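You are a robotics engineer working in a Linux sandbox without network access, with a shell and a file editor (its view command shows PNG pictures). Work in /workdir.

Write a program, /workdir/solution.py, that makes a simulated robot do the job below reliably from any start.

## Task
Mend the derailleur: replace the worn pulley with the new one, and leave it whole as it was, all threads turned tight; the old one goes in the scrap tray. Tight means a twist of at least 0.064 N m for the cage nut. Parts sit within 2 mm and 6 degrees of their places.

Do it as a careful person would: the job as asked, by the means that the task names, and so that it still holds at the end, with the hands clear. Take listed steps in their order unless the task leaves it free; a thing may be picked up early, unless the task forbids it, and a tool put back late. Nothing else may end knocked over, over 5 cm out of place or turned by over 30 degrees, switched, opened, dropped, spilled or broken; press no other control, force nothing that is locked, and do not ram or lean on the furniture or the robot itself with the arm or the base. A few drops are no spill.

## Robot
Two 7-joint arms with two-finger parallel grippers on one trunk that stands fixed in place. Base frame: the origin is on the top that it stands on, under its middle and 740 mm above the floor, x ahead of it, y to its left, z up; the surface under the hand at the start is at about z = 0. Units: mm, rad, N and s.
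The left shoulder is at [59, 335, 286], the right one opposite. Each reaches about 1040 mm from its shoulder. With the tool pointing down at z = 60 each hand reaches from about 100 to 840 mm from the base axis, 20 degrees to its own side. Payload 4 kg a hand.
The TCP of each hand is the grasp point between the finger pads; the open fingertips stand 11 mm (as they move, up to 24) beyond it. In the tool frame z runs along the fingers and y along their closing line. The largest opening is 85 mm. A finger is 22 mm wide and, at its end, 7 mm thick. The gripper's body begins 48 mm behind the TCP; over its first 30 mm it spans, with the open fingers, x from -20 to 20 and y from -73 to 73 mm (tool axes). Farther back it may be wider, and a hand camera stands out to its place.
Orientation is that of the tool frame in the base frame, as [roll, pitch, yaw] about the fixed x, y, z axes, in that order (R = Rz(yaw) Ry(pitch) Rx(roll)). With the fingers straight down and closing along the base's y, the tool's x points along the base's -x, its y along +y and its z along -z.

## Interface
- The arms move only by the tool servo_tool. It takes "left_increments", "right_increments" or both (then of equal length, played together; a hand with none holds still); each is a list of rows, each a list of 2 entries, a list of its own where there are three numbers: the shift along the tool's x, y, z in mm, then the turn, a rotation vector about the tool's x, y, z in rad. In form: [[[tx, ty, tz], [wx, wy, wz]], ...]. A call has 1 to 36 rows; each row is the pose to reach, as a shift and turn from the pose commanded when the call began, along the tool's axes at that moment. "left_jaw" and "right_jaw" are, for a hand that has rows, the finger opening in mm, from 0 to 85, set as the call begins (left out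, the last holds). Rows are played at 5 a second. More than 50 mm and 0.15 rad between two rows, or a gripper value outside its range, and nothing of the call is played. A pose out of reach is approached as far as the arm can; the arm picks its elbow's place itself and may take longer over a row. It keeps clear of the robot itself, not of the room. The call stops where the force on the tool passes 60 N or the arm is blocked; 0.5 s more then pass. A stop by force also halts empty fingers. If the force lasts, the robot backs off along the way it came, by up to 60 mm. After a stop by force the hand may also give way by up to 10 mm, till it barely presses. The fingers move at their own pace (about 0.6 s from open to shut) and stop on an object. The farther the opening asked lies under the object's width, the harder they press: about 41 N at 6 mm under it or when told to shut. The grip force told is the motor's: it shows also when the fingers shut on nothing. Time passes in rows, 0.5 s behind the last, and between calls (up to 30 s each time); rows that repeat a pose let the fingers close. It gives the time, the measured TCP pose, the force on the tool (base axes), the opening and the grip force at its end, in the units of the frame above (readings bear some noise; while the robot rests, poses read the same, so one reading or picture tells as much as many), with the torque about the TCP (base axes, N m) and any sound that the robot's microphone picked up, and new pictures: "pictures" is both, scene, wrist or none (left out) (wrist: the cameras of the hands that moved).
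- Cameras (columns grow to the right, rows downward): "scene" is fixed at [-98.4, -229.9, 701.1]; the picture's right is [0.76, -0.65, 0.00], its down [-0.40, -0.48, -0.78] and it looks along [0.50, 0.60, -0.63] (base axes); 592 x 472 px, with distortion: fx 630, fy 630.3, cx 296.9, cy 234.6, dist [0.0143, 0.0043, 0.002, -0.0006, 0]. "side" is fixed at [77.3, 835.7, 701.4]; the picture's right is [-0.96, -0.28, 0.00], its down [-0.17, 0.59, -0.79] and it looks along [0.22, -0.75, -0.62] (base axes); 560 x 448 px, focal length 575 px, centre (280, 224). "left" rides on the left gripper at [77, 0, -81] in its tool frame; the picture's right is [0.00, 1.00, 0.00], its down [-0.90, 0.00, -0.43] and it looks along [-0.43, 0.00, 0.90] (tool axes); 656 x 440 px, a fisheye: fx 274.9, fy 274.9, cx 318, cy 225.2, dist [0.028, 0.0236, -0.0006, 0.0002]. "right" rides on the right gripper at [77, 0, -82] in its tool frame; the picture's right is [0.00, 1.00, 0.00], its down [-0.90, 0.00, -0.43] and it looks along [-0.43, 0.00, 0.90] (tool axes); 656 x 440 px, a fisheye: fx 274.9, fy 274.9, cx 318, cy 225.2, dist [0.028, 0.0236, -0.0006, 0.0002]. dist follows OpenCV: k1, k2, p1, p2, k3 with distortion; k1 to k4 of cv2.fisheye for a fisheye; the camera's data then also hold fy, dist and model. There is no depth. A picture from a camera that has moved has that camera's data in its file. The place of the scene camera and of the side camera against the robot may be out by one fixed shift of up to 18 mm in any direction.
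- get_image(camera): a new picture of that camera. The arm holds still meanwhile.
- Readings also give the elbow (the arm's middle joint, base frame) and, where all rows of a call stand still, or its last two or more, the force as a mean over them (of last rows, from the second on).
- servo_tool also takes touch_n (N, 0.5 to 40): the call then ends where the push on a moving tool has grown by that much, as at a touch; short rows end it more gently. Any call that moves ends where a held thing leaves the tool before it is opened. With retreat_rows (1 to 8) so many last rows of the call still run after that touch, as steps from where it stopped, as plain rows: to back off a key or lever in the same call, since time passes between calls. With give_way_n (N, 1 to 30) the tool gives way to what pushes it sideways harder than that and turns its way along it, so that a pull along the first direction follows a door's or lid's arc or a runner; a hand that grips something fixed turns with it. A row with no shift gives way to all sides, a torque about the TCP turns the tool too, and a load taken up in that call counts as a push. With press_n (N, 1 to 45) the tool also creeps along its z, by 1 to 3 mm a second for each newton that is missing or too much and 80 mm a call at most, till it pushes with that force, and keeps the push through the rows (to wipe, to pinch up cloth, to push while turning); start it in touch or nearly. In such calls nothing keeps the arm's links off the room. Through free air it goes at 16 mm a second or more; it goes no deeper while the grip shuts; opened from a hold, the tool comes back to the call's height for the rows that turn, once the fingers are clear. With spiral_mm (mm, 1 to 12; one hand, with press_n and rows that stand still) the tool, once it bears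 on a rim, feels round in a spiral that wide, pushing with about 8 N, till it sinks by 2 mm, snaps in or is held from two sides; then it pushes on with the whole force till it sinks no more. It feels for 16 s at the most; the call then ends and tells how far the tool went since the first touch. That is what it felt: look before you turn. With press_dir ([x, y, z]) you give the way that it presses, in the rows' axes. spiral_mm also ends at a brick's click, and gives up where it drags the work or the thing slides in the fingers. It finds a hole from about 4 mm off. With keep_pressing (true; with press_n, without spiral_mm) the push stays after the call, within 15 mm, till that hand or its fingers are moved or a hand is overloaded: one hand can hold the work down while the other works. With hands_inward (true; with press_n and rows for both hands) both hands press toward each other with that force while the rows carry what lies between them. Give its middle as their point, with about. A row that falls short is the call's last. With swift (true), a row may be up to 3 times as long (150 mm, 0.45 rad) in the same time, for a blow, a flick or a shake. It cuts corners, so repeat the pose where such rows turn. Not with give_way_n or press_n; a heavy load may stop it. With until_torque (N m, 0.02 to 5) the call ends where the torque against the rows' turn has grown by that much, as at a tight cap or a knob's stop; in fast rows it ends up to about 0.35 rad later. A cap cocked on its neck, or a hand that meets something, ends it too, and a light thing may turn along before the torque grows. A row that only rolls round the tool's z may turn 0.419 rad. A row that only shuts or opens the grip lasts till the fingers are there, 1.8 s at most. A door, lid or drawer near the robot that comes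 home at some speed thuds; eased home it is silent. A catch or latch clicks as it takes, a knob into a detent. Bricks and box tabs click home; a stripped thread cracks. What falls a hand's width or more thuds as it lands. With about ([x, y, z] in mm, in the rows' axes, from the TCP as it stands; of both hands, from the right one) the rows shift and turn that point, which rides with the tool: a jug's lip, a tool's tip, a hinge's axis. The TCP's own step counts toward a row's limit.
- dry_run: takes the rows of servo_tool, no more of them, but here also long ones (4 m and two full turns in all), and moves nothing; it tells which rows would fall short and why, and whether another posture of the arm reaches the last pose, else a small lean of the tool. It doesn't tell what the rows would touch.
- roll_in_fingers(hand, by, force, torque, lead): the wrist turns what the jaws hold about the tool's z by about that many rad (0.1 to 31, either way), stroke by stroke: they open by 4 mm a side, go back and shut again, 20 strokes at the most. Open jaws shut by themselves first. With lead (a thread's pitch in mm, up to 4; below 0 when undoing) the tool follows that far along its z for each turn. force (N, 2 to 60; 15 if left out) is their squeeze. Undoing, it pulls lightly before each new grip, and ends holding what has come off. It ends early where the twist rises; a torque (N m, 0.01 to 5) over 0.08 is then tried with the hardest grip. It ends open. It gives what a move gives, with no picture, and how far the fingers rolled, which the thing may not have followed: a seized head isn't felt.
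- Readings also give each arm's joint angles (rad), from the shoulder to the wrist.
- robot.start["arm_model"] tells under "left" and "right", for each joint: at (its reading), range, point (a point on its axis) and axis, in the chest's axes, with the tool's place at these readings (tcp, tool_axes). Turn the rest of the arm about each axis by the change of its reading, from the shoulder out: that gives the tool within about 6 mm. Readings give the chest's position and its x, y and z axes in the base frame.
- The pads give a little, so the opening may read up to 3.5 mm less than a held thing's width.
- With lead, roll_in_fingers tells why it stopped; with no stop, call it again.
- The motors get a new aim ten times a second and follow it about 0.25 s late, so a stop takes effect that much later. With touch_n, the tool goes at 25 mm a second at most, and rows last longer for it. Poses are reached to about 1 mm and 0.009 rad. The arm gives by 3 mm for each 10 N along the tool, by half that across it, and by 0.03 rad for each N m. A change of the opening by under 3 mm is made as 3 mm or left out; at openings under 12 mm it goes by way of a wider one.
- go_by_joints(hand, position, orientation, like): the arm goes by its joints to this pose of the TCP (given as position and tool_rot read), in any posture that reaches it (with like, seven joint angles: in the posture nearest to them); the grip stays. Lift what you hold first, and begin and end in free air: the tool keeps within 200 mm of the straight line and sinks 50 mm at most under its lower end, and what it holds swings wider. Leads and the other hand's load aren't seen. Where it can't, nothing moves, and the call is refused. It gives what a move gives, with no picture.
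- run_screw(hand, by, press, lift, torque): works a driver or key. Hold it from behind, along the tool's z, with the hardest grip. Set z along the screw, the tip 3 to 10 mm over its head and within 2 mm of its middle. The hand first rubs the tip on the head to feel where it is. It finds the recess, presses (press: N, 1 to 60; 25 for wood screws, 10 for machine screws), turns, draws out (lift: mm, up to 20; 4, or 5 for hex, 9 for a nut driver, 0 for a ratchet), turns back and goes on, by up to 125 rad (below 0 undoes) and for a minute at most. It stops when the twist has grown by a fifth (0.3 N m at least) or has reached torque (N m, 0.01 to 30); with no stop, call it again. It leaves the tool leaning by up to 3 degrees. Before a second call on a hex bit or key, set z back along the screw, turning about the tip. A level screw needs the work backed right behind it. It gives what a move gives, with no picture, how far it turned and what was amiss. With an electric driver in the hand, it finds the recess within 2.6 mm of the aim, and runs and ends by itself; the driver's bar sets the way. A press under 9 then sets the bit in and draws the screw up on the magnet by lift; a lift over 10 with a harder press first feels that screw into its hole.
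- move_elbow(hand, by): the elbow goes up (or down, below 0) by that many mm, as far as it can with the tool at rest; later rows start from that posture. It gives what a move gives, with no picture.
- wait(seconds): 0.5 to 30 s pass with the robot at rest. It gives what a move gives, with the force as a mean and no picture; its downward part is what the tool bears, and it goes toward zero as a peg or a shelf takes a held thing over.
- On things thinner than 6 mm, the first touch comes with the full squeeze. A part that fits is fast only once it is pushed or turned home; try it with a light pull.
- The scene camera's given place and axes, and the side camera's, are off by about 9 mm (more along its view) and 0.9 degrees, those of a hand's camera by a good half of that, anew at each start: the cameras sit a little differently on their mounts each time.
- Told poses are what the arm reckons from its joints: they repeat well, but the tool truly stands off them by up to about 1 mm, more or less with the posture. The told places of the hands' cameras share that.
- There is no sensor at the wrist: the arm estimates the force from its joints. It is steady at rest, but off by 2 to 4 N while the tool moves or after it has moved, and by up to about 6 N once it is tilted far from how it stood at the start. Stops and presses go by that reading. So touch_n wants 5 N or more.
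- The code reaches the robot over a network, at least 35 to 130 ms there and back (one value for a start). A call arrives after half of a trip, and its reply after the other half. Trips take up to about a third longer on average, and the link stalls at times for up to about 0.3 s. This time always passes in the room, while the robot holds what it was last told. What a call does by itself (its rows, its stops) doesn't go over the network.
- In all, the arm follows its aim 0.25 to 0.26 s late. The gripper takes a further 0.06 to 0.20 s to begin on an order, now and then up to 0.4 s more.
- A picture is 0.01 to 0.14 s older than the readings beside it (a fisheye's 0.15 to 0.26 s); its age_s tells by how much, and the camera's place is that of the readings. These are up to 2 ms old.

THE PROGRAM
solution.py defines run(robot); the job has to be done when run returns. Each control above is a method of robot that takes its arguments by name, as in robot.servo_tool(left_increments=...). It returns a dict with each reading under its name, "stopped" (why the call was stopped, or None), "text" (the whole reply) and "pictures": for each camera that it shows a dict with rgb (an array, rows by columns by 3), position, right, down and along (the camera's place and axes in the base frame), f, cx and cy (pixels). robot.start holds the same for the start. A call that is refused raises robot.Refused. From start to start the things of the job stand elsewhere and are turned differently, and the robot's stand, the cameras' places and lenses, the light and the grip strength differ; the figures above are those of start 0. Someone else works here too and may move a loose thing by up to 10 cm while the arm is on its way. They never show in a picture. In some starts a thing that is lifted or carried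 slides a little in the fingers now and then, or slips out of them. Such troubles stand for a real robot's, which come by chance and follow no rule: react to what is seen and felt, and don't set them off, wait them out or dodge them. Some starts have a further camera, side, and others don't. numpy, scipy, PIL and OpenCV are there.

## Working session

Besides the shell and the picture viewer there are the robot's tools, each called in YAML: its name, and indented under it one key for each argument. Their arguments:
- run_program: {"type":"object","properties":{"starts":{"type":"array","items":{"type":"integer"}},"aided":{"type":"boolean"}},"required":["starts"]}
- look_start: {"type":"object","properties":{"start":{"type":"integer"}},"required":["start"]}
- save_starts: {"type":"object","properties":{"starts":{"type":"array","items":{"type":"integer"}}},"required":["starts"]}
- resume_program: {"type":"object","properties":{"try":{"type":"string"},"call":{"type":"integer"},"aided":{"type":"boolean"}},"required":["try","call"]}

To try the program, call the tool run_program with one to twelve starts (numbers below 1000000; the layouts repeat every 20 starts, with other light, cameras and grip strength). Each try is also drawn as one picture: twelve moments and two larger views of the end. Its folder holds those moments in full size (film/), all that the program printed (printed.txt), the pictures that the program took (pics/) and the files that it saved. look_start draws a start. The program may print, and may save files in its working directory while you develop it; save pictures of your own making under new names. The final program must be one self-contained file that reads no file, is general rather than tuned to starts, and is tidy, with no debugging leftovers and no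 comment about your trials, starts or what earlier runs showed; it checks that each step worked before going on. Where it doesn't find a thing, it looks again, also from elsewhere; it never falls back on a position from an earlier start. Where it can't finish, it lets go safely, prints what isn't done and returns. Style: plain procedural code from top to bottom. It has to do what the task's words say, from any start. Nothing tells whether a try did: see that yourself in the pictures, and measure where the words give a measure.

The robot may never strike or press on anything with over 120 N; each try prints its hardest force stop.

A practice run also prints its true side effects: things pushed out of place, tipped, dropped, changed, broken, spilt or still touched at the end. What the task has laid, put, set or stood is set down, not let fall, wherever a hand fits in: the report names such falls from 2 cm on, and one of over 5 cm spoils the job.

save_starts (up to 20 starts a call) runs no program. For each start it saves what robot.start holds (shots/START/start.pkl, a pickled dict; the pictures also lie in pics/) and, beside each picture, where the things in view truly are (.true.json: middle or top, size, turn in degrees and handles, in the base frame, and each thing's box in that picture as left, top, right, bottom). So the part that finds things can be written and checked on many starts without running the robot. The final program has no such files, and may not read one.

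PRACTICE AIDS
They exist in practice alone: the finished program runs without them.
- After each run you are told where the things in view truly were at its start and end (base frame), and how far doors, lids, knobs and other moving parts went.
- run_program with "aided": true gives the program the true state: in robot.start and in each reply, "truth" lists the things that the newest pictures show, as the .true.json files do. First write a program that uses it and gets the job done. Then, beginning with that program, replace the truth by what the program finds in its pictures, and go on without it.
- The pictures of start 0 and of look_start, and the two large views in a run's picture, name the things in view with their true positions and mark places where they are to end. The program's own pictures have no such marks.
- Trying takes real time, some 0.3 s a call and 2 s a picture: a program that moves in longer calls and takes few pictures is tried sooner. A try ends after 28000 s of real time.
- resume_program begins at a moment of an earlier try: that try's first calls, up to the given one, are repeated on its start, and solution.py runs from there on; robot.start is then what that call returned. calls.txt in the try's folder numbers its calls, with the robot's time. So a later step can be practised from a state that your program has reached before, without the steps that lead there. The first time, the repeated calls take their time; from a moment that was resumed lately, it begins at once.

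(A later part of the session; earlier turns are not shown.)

View /workdir/dev/m_left0.png

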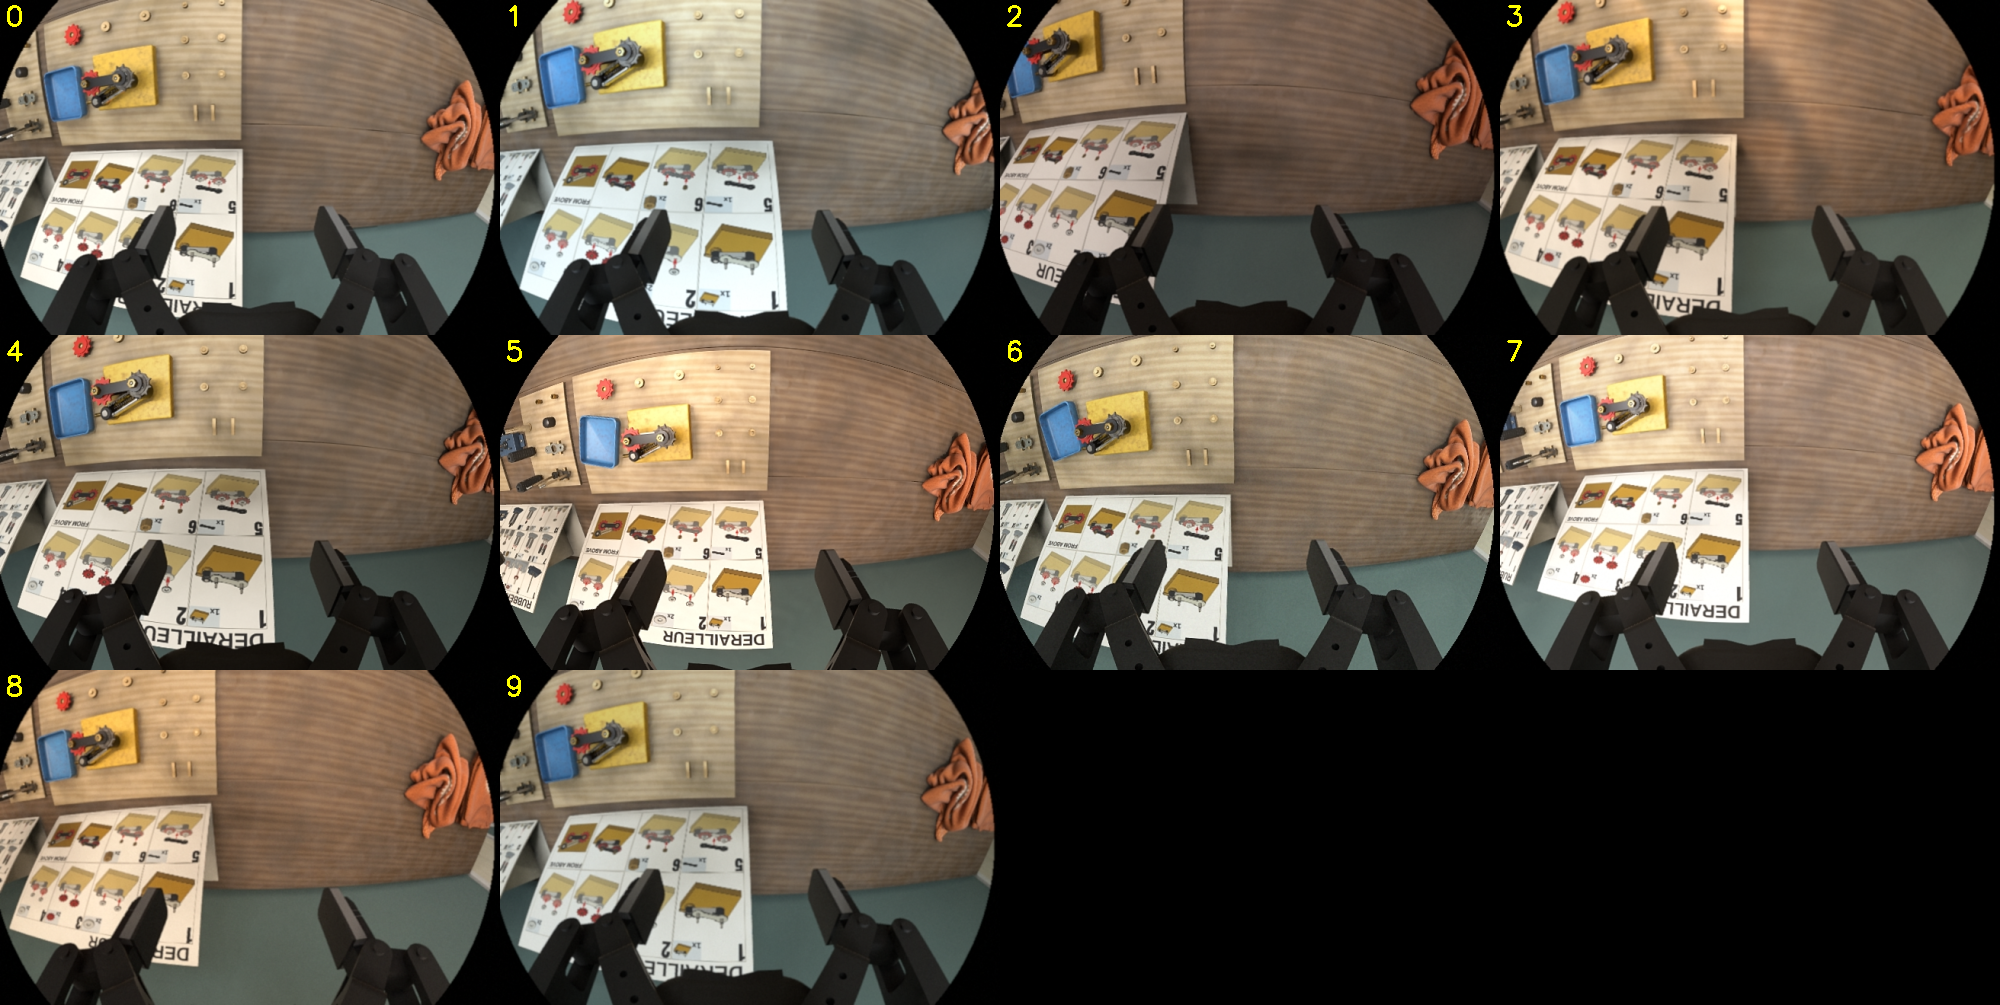

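View /workdir/dev/m_scene1.png

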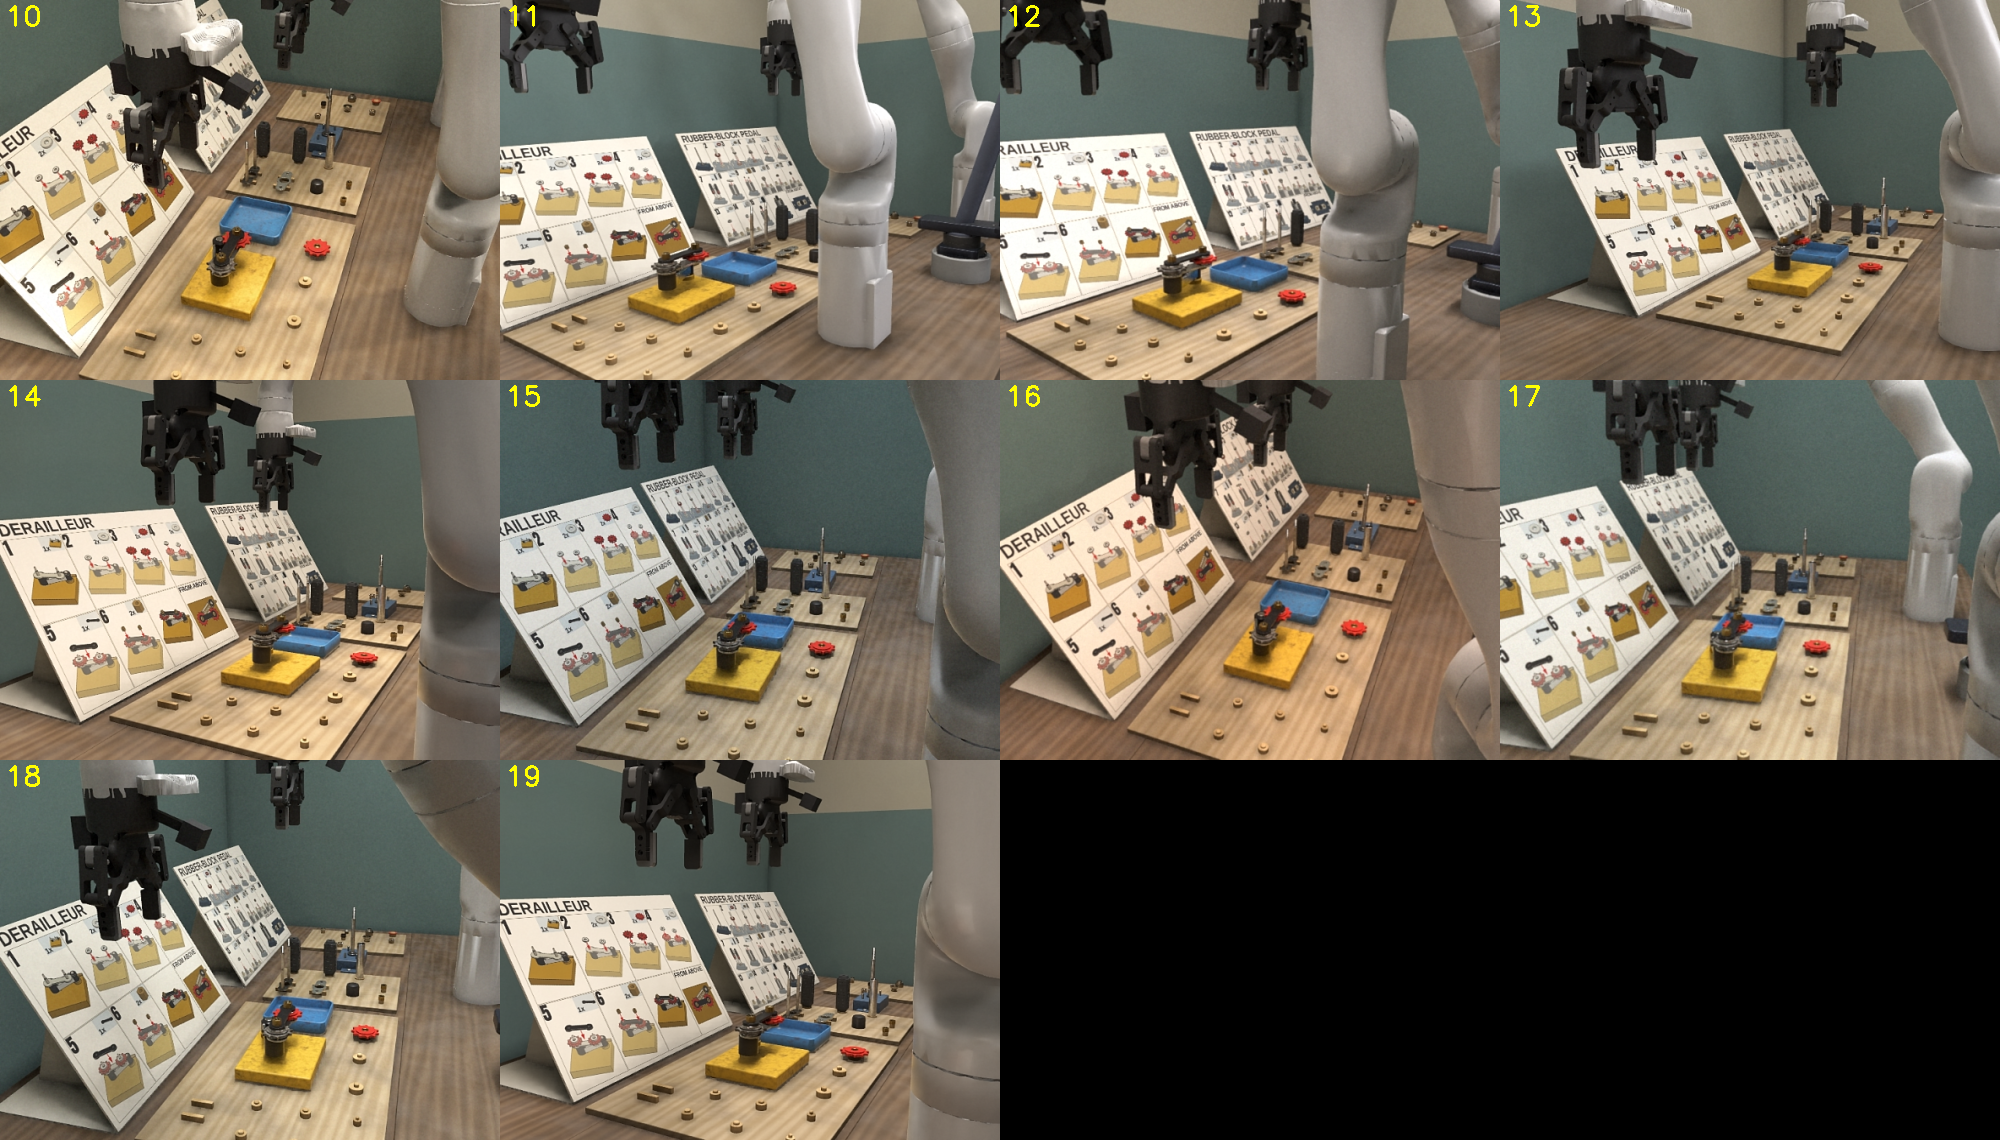

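```bash
cd /workdir; cat > dev/lib0.py <<'E'
import numpy as np, cv2, pickle, json
from scipy.spatial.transform import Rotation as Rot, Slerp

def pose(r, hand='left'):
    return np.array(r[hand+'_position'], float), Rot.from_euler('xyz', r[hand+'_tool_rot']).as_matrix()

def down(yaw=0.0, pitch=0.0):
    return Rot.from_euler('z', yaw).as_matrix() @ Rot.from_euler('y', pitch).as_matrix() @ np.diag([-1., 1, -1])

class Arm:
    def __init__(s, robot, hand='left'):
        s.robot=robot; s.hand=hand; s.last=robot.start; s.log=[]
    def pose(s): return pose(s.last, s.hand)
    def rows(s, p, R, step=30., turn=0.13, hold=0):
        p0,R0=s.pose()
        d=R0.T@(np.array(p,float)-p0); w=Rot.from_matrix(R0.T@R).as_rotvec()
        n=int(max(1,np.ceil(np.linalg.norm(d)/step),np.ceil(np.linalg.norm(w)/turn)))
        rows=[[list(d*(i/n)),list(w*(i/n))] for i in range(1,n+1)]
        return rows+[rows[-1]]*hold
    def servo(s, rows, jaw=None, **k):
        a={s.hand+'_increments':rows}
        if jaw is not None: a[s.hand+'_jaw']=float(jaw)
        s.last=s.robot.servo_tool(**a,**k)
        return s.last
    def move(s,p,R,jaw=None,step=30.,hold=0,**k):
        rows=s.rows(p,R,step,hold=hold)
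        while len(rows)>36:
            s.servo(rows[:30],jaw); rows=s.rows(p,R,step,hold=hold)
        return s.servo(rows,jaw,**k)
    def snap(s,name,cam=None):
        r=s.robot.get_image(camera=cam or s.hand)
        pic=r['pictures'][cam or s.hand]
        pickle.dump(dict(pic=pic,last={k:v for k,v in s.last.items() if k!='pictures'},r={k:v for k,v in r.items() if k!='pictures'}),open(name+'.pkl','wb'))
        return r
    def show(s,tag=''):
        r=s.last;h=s.hand
        print(tag,'t',r['time_s'],'p',r[h+'_position'],r[h+'_tool_rot'],'F',r[h+'_force'],'T',r[h+'_torque'],'w',r[h+'_gripper_width'],r[h+'_grasp_force'],'stop',r['stopped'])
E
cat dev/lib0.py > solution.py; cat >> solution.py <<'E'

def run(robot):
    A=Arm(robot)
    print(robot.start.keys())
    A.move([315,332,250],down()); A.show(); print(A.last['text'])
    r=A.snap('a'); print(r['text']); print(r.keys())
    A.move([315,300,140],down()); A.show(); A.snap('b')
    A.move([315,332,125],down()); A.show(); A.snap('c')
    A.move([315,332,125],down(1.2)); A.show(); A.snap('d')
    A.move([315,300,135],down(-1.2)); A.show(); A.snap('e')
    A.move([315,300,200],down(-1.57)); A.show()
    A.move([315,370,160],down(-1.57)); A.show()
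    A.move([315,360,110],down(-1.57,-0.6)); A.show(); A.snap('f')
    A.move([315,360,200],down(0)); A.show()
    A.move([330,450,80],down(0)); A.show(); A.snap('g')
    A.move([400,450,60],down(0)); A.show(); A.snap('h')
    A.move([260,450,80],down(0)); A.show(); A.snap('i')
    A.move([260,450,200],down(0)); A.show()
    A.move([260,200,200],down(0)); A.show()
    A.move([215,180,70],down(0)); A.show(); A.snap('j')
    A.move([260,200,250],down(0)); A.show()
    A.move([420,400,220],down(0,-0.6)); A.show(); A.snap('k')
    A.move([420,220,220],down(0,-0.6)); A.show(); A.snap('l')
E
```

```text
(no output)
```

run_program:
  starts: [0]
  aided: true

```text
start 0: the program ran to its end; ended at 38 s after 30 calls; force stops 0; side effects: none; picture: runs/002_start0/film.png
truly, at the start (base frame, mm): dust shield middle [315.0, 332.0, 88.0], turned -90.0 degrees; pulley middle [205.0, 180.0, 21.0], turned -90.0 degrees; dust shield middle [315.0, 268.0, 88.0], turned -90.0 degrees; pulley middle [315.0, 268.0, 82.0], turned -90.0 degrees; outer cage plate middle [315.0, 300.0, 92.0], turned -90.0 degrees; cage nut middle [315.0, 332.0, 98.0], turned -90.0 degrees; cage nut middle [315.0, 268.0, 98.0], turned -90.0 degrees; worn pulley middle [315.0, 332.0, 82.0], turned -90.0 degrees; scrap tray top [325.0, 142.0, 13.0], turned -90.0 degrees; pedal cage frame middle [385.0, -5.0, 65.0], turned -90.0 degrees; tread block middle [390.0, -102.0, 53.0], turned -90.0 degrees; tread block middle [310.0, -102.0, 53.0], turned -90.0 degrees; outer end plate middle [315.0, -5.0, 20.0], turned -90.0 degrees; derailleur leaflet middle [560.0, 312.0, 133.0], turned -90.0 degrees; chrome barrel middle [245.0, -102.0, 52.0], turned -90.0 degrees; black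 dust cap middle [248.0, -5.0, 22.0], turned -90.0 degrees
truly, at the end (base frame, mm): dust shield middle [315.0, 332.0, 88.0], turned -90.0 degrees; pulley middle [205.0, 180.0, 21.0], turned -90.0 degrees; dust shield middle [315.0, 268.0, 88.0], turned -90.0 degrees; pulley middle [315.0, 268.0, 82.0], turned -90.0 degrees; outer cage plate middle [315.0, 300.0, 92.0], turned -90.0 degrees; cage nut middle [315.0, 332.0, 98.0], turned -90.0 degrees; cage nut middle [315.0, 268.0, 98.0], turned -90.0 degrees; worn pulley middle [315.0, 332.0, 82.0], turned -90.0 degrees; scrap tray top [325.0, 142.0, 13.0], turned -90.0 degrees; derailleur leaflet middle [560.0, 312.0, 133.0], turned -90.0 degrees; derailleur stand middle [315.0, 296.0, 56.0], turned -90.0 degrees; scrap tray middle [325.0, 142.0, 22.0], turned -90.0 degrees; derailleur board middle [300.0, 300.0, 11.0], turned -90.0 degrees; pedal cage frame middle [385.0, -5.0, 65.0], turned -90.0 degrees; outer end plate middle [315.0, -5.0, 20.0], turned -90.0 degrees; tread block middle [390.0, -102.0, 53.0], turned -90.0 degrees
ght_position: [376.2, 11.4, 350.6]
right_tool_rot: [-3.141, 0.0, -3.142]
right_force: [0.0, -0.3, -0.1]
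right_torque: [0.03, 0.01, -0.01]
right_gripper_width: 85.2
right_grasp_force: 0.1
right_joint angles: [0.833, 0.368, 0.019, 1.262, -0.007, 1.513, 2.328]
right_elbow: [166.0, -222.0, 678.0]
left joints allow a turn about the tool's z of: [6.109, 0.0]
chest position: [0.1, 0.0, 285.7]
chest axes: [[1.0, 0.0, 0.0], [0.0, 1.0, 0.0], [0.0, 0.0, 1.0]]
taken
dict_keys(['stopped', 'text', 'taken', 'truth', 'pictures'])
 t 5.7 p [315.1, 300.7, 140.1] [3.14, 0.0, 3.135] F [-0.1, 1.5, 0.6] T [-0.25, -0.07, 0.16] w 85.2 0.1 stop None
 t 6.7 p [314.7, 332.2, 124.7] [-3.14, 0.0, -3.136] F [-0.2, 1.3, 0.2] T [-0.16, -0.07, 0.06] w 85.2 0.0 stop None
 t 9.3 p [315.8, 331.9, 124.7] [-3.14, 0.005, -1.941] F [-0.9, 0.9, 0.3] T [-0.13, -0.18, 0.04] w 85.2 0.2 stop None
 t 13.9 p [314.3, 299.2, 135.7] [-3.138, 0.007, 1.939] F [-1.3, 0.2, -0.6] T [-0.08, -0.12, 0.17] w 85.2 0.1 stop None
 t 15.1 p [315.3, 300.4, 200.5] [3.14, -0.002, 1.571] F [-0.4, 0.4, 0.3] T [-0.09, -0.1, 0.03] w 85.2 0.1 stop None
 t 16.2 p [314.6, 370.3, 159.7] [-3.14, 0.0, 1.571] F [-0.6, 0.3, -0.2] T [-0.05, -0.18, 0.06] w 85.2 0.1 stop None
 t 18.0 p [315.7, 360.9, 109.8] [3.138, 0.593, 1.566] F [0.4, 1.5, 0.6] T [0.01, 0.09, 0.09] w 85.2 0.0 stop None
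 t 20.6 p [314.8, 359.0, 173.0] [-3.032, 0.166, 2.689] F [-1.3, 1.3, -0.6] T [-0.2, -0.25, 0.07] w 85.2 0.1 stop None
 t 22.1 p [329.6, 450.5, 79.0] [-3.138, -0.004, -3.135] F [-1.0, 0.5, -0.2] T [-0.09, -0.16, 0.08] w 85.2 0.1 stop None
 t 23.3 p [400.5, 449.5, 60.8] [-3.14, -0.004, 3.138] F [-1.6, 2.2, 0.0] T [-0.41, -0.21, -0.06] w 85.2 0.0 stop None
 t 24.9 p [260.0, 449.2, 78.8] [3.136, 0.01, 3.14] F [-1.5, 0.7, -1.0] T [0.06, -0.2, 0.1] w 85.2 0.1 stop None
 t 26.5 p [259.7, 450.9, 200.1] [3.142, 0.005, 3.14] F [-0.7, 2.0, -0.6] T [-0.37, -0.19, 0.02] w 85.2 0.0 stop None
 t 30.3 p [260.9, 199.8, 200.5] [3.138, -0.003, -3.141] F [-0.5, 1.7, 0.0] T [-0.32, -0.06, 0.12] w 85.2 0.1 stop None
 t 31.8 p [215.0, 180.0, 69.7] [3.142, -0.005, -3.141] F [-1.5, 1.7, -0.1] T [-0.3, -0.36, 0.1] w 85.2 0.0 stop None
 t 33.8 p [259.5, 200.7, 250.1] [-3.138, 0.004, -3.14] F [-1.4, 1.6, -0.1] T [-0.23, -0.32, 0.01] w 85.2 0.2 stop None
 t 36.2 p [419.2, 399.7, 220.1] [-3.136, 0.595, -3.136] F [-0.1, 1.3, 0.0] T [-0.09, 0.0, 0.07] w 85.2 0.0 stop None
 t 38.0 p [419.6, 219.4, 219.1] [3.129, 0.6, 3.133] F [1.5, 2.5, 0.2] T [-0.27, 0.19, 0.03] w 85.2 0.0 stop None
```

```bash
cd /workdir; ls -R runs | head -80; head -40 runs/002_start0/printed.txt; cat runs/002_start0/calls.txt | head -20
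```

```text
runs:
002_start0

runs/002_start0:
a.pkl
b.pkl
c.pkl
calls.txt
d.pkl
e.pkl
f.pkl
film
film.png
g.pkl
h.pkl
i.pkl
j.pkl
k.pkl
l.pkl
pics
printed.txt
solution.py

runs/002_start0/film:
00_0s.png
01_6s.png
02_6s.png
03_14s.png
04_21s.png
05_21s.png
06_26s.png
07_26s.png
08_32s.png
09_38s.png
10_38s.png
11_38s.png

runs/002_start0/pics:
000_left.json
000_left.png
000_right.json
000_right.png
000_scene.json
000_scene.png
000_side.json
000_side.png
002_left.json
002_left.png
005_left.json
005_left.png
007_left.json
007_left.png
009_left.json
009_left.png
012_left.json
012_left.png
016_left.json
016_left.png
020_left.json
020_left.png
022_left.json
022_left.png
024_left.json
024_left.png
030_left.json
030_left.png
033_left.json
033_left.png
036_left.json
036_left.png
dict_keys(['stopped', 'text', 'time_s', 'left_position', 'left_tool_rot', 'left_force', 'left_torque', 'left_gripper_width', 'left_grasp_force', 'left_joint angles', 'left_elbow', 'right_position', 'right_tool_rot', 'right_force', 'right_torque', 'right_gripper_width', 'right_grasp_force', 'right_joint angles', 'right_elbow', 'chest position', 'chest axes', 'truth', 'pictures', 'arm_model'])
 t 3.2 p [314.9, 331.3, 249.8] [3.142, -0.002, -3.138] F [-0.3, 2.2, -1.0] T [-0.31, 0.04, 0.0] w 85.2 0.0 stop None
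time_s: 3.2
left_position: [314.9, 331.3, 249.8]
left_tool_rot: [3.142, -0.002, -3.138]
left_force: [-0.3, 2.2, -1.0]
left_torque: [-0.31, 0.04, 0.0]
left_gripper_width: 85.2
left_grasp_force: 0.0
left_joint angles: [-0.721, -0.047, -0.67, 2.093, -0.033, 1.089, -3.077]
left_elbow: [38.1, 319.1, 706.2]
right_position: [376.2, 11.4, 350.6]
right_tool_rot: [-3.141, 0.0, -3.142]
right_force: [0.0, -0.3, -0.1]
right_torque: [0.03, 0.01, -0.01]
right_gripper_width: 85.2
right_grasp_force: 0.1
right_joint angles: [0.833, 0.368, 0.019, 1.262, -0.007, 1.513, 2.328]
right_elbow: [166.0, -222.0, 678.0]
left joints allow a turn about the tool's z of: [6.109, 0.0]
chest position: [0.1, 0.0, 285.7]
chest axes: [[1.0, 0.0, 0.0], [0.0, 1.0, 0.0], [0.0, 0.0, 1.0]]
taken
dict_keys(['stopped', 'text', 'taken', 'truth', 'pictures'])
 t 5.7 p [315.1, 300.7, 140.1] [3.14, 0.0, 3.135] F [-0.1, 1.5, 0.6] T [-0.25, -0.07, 0.16] w 85.2 0.1 stop None
 t 6.7 p [314.7, 332.2, 124.7] [-3.14, 0.0, -3.136] F [-0.2, 1.3, 0.2] T [-0.16, -0.07, 0.06] w 85.2 0.0 stop None
 t 9.3 p [315.8, 331.9, 124.7] [-3.14, 0.005, -1.941] F [-0.9, 0.9, 0.3] T [-0.13, -0.18, 0.04] w 85.2 0.2 stop None
 t 13.9 p [314.3, 299.2, 135.7] [-3.138, 0.007, 1.939] F [-1.3, 0.2, -0.6] T [-0.08, -0.12, 0.17] w 85.2 0.1 stop None
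 t 15.1 p [315.3, 300.4, 200.5] [3.14, -0.002, 1.571] F [-0.4, 0.4, 0.3] T [-0.09, -0.1, 0.03] w 85.2 0.1 stop None
 t 16.2 p [314.6, 370.3, 159.7] [-3.14, 0.0, 1.571] F [-0.6, 0.3, -0.2] T [-0.05, -0.18, 0.06] w 85.2 0.1 stop None
 t 18.0 p [315.7, 360.9, 109.8] [3.138, 0.593, 1.566] F [0.4, 1.5, 0.6] T [0.01, 0.09, 0.09] w 85.2 0.0 stop None
 t 20.6 p [314.8, 359.0, 173.0] [-3.032, 0.166, 2.689] F [-1.3, 1.3, -0.6] T [-0.2, -0.25, 0.07] w 85.2 0.1 stop None
 t 22.1 p [329.6, 450.5, 79.0] [-3.138, -0.004, -3.135] F [-1.0, 0.5, -0.2] T [-0.09, -0.16, 0.08] w 85.2 0.1 stop None
 t 23.3 p [400.5, 449.5, 60.8] [-3.14, -0.004, 3.138] F [-1.6, 2.2, 0.0] T [-0.41, -0.21, -0.06] w 85.2 0.0 stop None
 t 24.9 p [260.0, 449.2, 78.8] [3.136, 0.01, 3.14] F [-1.5, 0.7, -1.0] T [0.06, -0.2, 0.1] w 85.2 0.1 stop None
 t 26.5 p [259.7, 450.9, 200.1] [3.142, 0.005, 3.14] F [-0.7, 2.0, -0.6] T [-0.37, -0.19, 0.02] w 85.2 0.0 stop None
 t 30.3 p [260.9, 199.8, 200.5] [3.138, -0.003, -3.141] F [-0.5, 1.7, 0.0] T [-0.32, -0.06, 0.12] w 85.2 0.1 stop None
 t 31.8 p [215.0, 180.0, 69.7] [3.142, -0.005, -3.141] F [-1.5, 1.7, -0.1] T [-0.3, -0.36, 0.1] w 85.2 0.0 stop None
 t 33.8 p [259.5, 200.7, 250.1] [-3.138, 0.004, -3.14] F [-1.4, 1.6, -0.1] T [-0.23, -0.32, 0.01] w 85.2 0.2 stop None
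 t 36.2 p [419.2, 399.7, 220.1] [-3.136, 0.595, -3.136] F [-0.1, 1.3, 0.0] T [-0.09, 0.0, 0.07] w 85.2 0.0 stop None
1 3.2 s servo_tool
2 3.2 s get_image
3 5.7 s servo_tool
4 5.8 s get_image
5 6.7 s servo_tool
6 6.8 s get_image
7 9.3 s servo_tool
8 9.5 s get_image
9 13.9 s servo_tool
10 13.9 s get_image
11 15.1 s servo_tool
12 16.2 s servo_tool
13 18.0 s servo_tool
14 18.0 s get_image
15 20.6 s servo_tool
16 22.1 s servo_tool
17 22.2 s get_image
18 23.3 s servo_tool
19 23.4 s get_image
20 24.9 s servo_tool
```

```bash
cd /workdir; cat > dev/grid.py <<'E'
import sys, cv2, numpy as np, pickle
# grid.py out cols scale [crop x0,y0,x1,y1|-] files...
out,cols,sc,crop=sys.argv[1],int(sys.argv[2]),float(sys.argv[3]),sys.argv[4]
ims=[]
for f in sys.argv[5:]:
    im=pickle.load(open(f,'rb'))['pic']['rgb'][:,:,::-1] if f.endswith('.pkl') else cv2.imread(f)
    if crop!='-':
        x0,y0,x1,y1=map(int,crop.split(','));im=im[y0:y1,x0:x1]
    im=cv2.resize(im,None,fx=sc,fy=sc,interpolation=cv2.INTER_CUBIC if sc>1 else cv2.INTER_AREA).copy()
    cv2.putText(im,'/'.join(f.split('/')[-2:])[-28:],(4,16),0,0.55,(0,255,0),2)
    ims.append(im)
h=max(i.shape[0] for i in ims);w=max(i.shape[1] for i in ims)
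ims=[cv2.copyMakeBorder(i,0,h-i.shape[0],0,w-i.shape[1],0) for i in ims]
while len(ims)%cols: ims.append(ims[0]*0)
cv2.imwrite(out,np.vstack([np.hstack(ims[i:i+cols]) for i in range(0,len(ims),cols)]))
E
R=runs/002_start0; python3 dev/grid.py dev/o1.png 2 1.5 - $R/{b,c,e,f}.pkl; python3 dev/grid.py dev/o2.png 3 1 - $R/{g,h,i,j,k,l}.pkl
```

```text
(no output)
```

View /workdir/dev/o1.png

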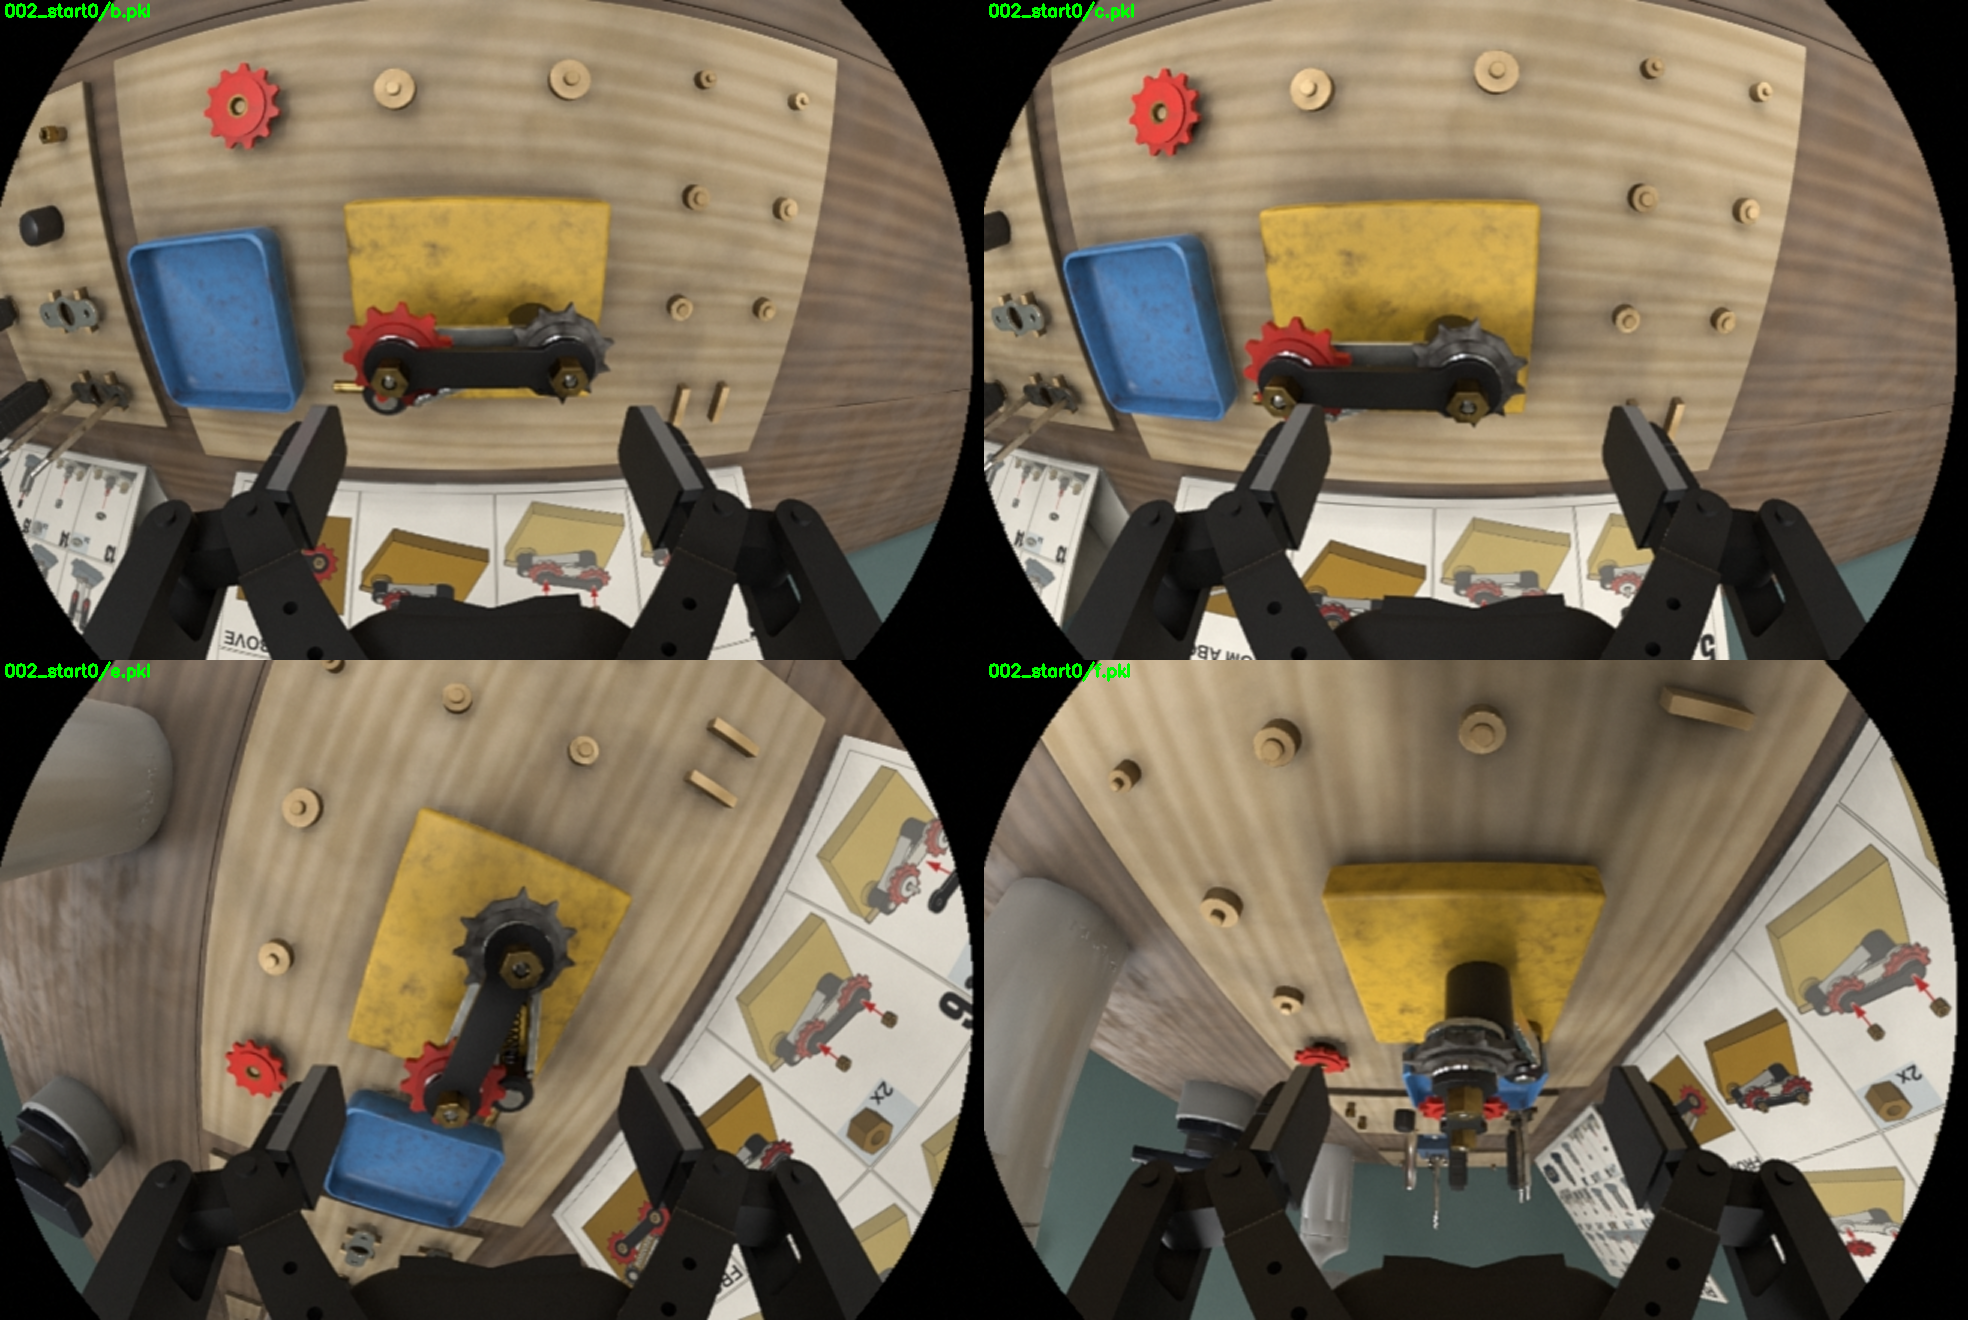

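View /workdir/dev/o2.png

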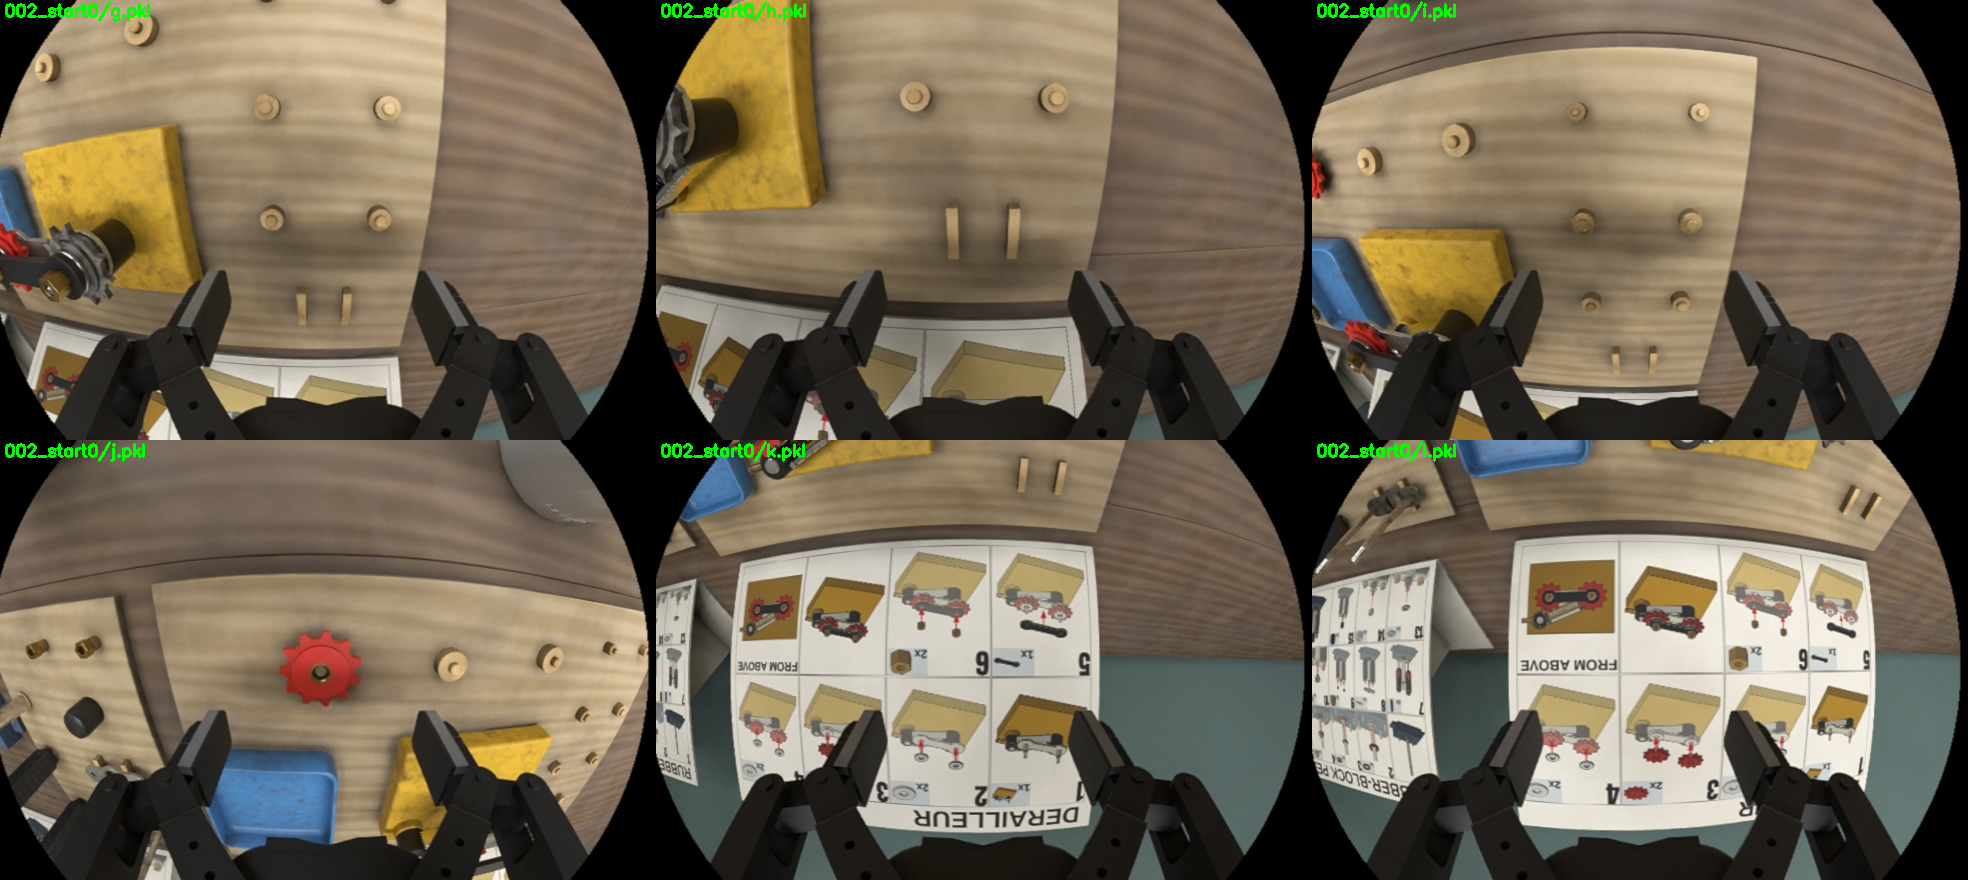

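```bash
cd /workdir; cat > dev/cam.py <<'E'
import numpy as np, cv2, pickle
def axes(pic): return np.array([pic['right'],pic['down'],pic['along']],float)
def project(pic,P,C=None,A=None):
    C=pic['position'] if C is None else C; A=axes(pic) if A is None else A
    q=(np.asarray(P,float)-C)@A.T
    r=np.hypot(q[...,0],q[...,1])+1e-12; th=np.arctan2(r,q[...,2]); k=pic['dist']; t2=th*th
    d=th*(1+t2*(k[0]+t2*(k[1]+t2*(k[2]+t2*k[3]))))
    return np.stack([pic['cx']+pic['f']*d*q[...,0]/r,pic['cy']+pic['fy']*d*q[...,1]/r],-1)
def ray(pic,uv,A=None):
    A=axes(pic) if A is None else A
    uv=np.asarray(uv,float); x=(uv[...,0]-pic['cx'])/pic['f']; y=(uv[...,1]-pic['cy'])/pic['fy']
    d=np.hypot(x,y)+1e-12; th=d.copy(); k=pic['dist']
    for _ in range(12):
        t2=th*th; th=th-(th*(1+t2*(k[0]+t2*(k[1]+t2*(k[2]+t2*k[3]))))-d)/(1+t2*(3*k[0]+t2*(5*k[1]+t2*(7*k[2]+9*t2*k[3]))))
    return np.stack([np.sin(th)*x/d,np.sin(th)*y/d,np.cos(th)],-1)@A
def onplane(pic,uv,z,C=None,A=None):
    C=pic['position'] if C is None else C
    r=ray(pic,uv,A); return C+r*((z-C[2])/r[...,2])[...,None]
def ortho(pic,c,z,half,res,C=None,A=None):
    hx,hy=(half,half) if np.isscalar(half) else half
    X,Y=np.meshgrid(c[0]+np.arange(-hx,hx+1e-6,res),c[1]+np.arange(-hy,hy+1e-6,res),indexing='ij')
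    uv=project(pic,np.stack([X,Y,X*0+z],-1),C,A).astype(np.float32)
    return cv2.remap(pic['rgb'],uv[...,0],uv[...,1],cv2.INTER_CUBIC)
def load(f): return pickle.load(open(f,'rb'))
E
cd dev; python3 - <<'E'
from cam import *
R='../runs/002_start0/'
ims=[]
for n in 'bcde':
    d=load(R+n+'.pkl'); ims.append(ortho(d['pic'],(315,300),94,(35,65),0.14))
cv2.imwrite('o1.png',np.vstack([np.hstack(ims[:2]),np.hstack(ims[2:])])[:,:,::-1])
g=load(R+'g.pkl')['pic']['rgb'][200:340,0:150]; f=load(R+'f.pkl')['pic']['rgb'][190:330,250:400];j=load(R+'j.pkl')['pic']['rgb'][160:300,250:400];h=load(R+'h.pkl')['pic']['rgb'][50:190,0:150]
cv2.imwrite('o2.png',cv2.resize(np.vstack([np.hstack([g,f]),np.hstack([j,h])]),None,fx=5,fy=5,interpolation=cv2.INTER_CUBIC)[:,:,::-1])
print([ (t['name'],t.get('centre'),t['size'],t.get('foot_top_z')) for n in 'abcdefghijkl' for t in load(R+n+'.pkl')['r']['truth'] if 'derai' in t['name'] or 'shield' in t['name']][:14])
E
```

```text
[('dust shield', [315.0, 268.0, 88.0], [24.0, 23.0, 3.0], [86.0, 89.0]), ('derailleur stand', [315.0, 296.0, 56.0], [139.0, 110.0, 94.0], [9.0, 103.0]), ('derailleur board', [300.0, 300.0, 11.0], [440.0, 290.0, 22.0], [0.0, 22.0]), ('derailleur leaflet', [560.0, 312.0, 133.0], [420.0, 193.0, 265.0], [0.0, 265.0]), ('dust shield', [315.0, 332.0, 88.0], [24.0, 23.0, 3.0], [86.0, 89.0]), ('dust shield', [315.0, 268.0, 88.0], [24.0, 23.0, 3.0], [86.0, 89.0]), ('derailleur stand', [315.0, 296.0, 56.0], [139.0, 110.0, 94.0], [9.0, 103.0]), ('derailleur board', [300.0, 300.0, 11.0], [440.0, 290.0, 22.0], [0.0, 22.0]), ('derailleur leaflet', [560.0, 312.0, 133.0], [420.0, 193.0, 265.0], [0.0, 265.0]), ('dust shield', [315.0, 332.0, 88.0], [24.0, 23.0, 3.0], [86.0, 89.0]), ('dust shield', [315.0, 268.0, 88.0], [24.0, 23.0, 3.0], [86.0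, 89.0]), ('derailleur stand', [315.0, 296.0, 56.0], [139.0, 110.0, 94.0], [9.0, 103.0]), ('derailleur board', [300.0, 300.0, 11.0], [440.0, 290.0, 22.0], [0.0, 22.0]), ('derailleur leaflet', [560.0, 312.0, 133.0], [420.0, 193.0, 265.0], [0.0, 265.0])]
```

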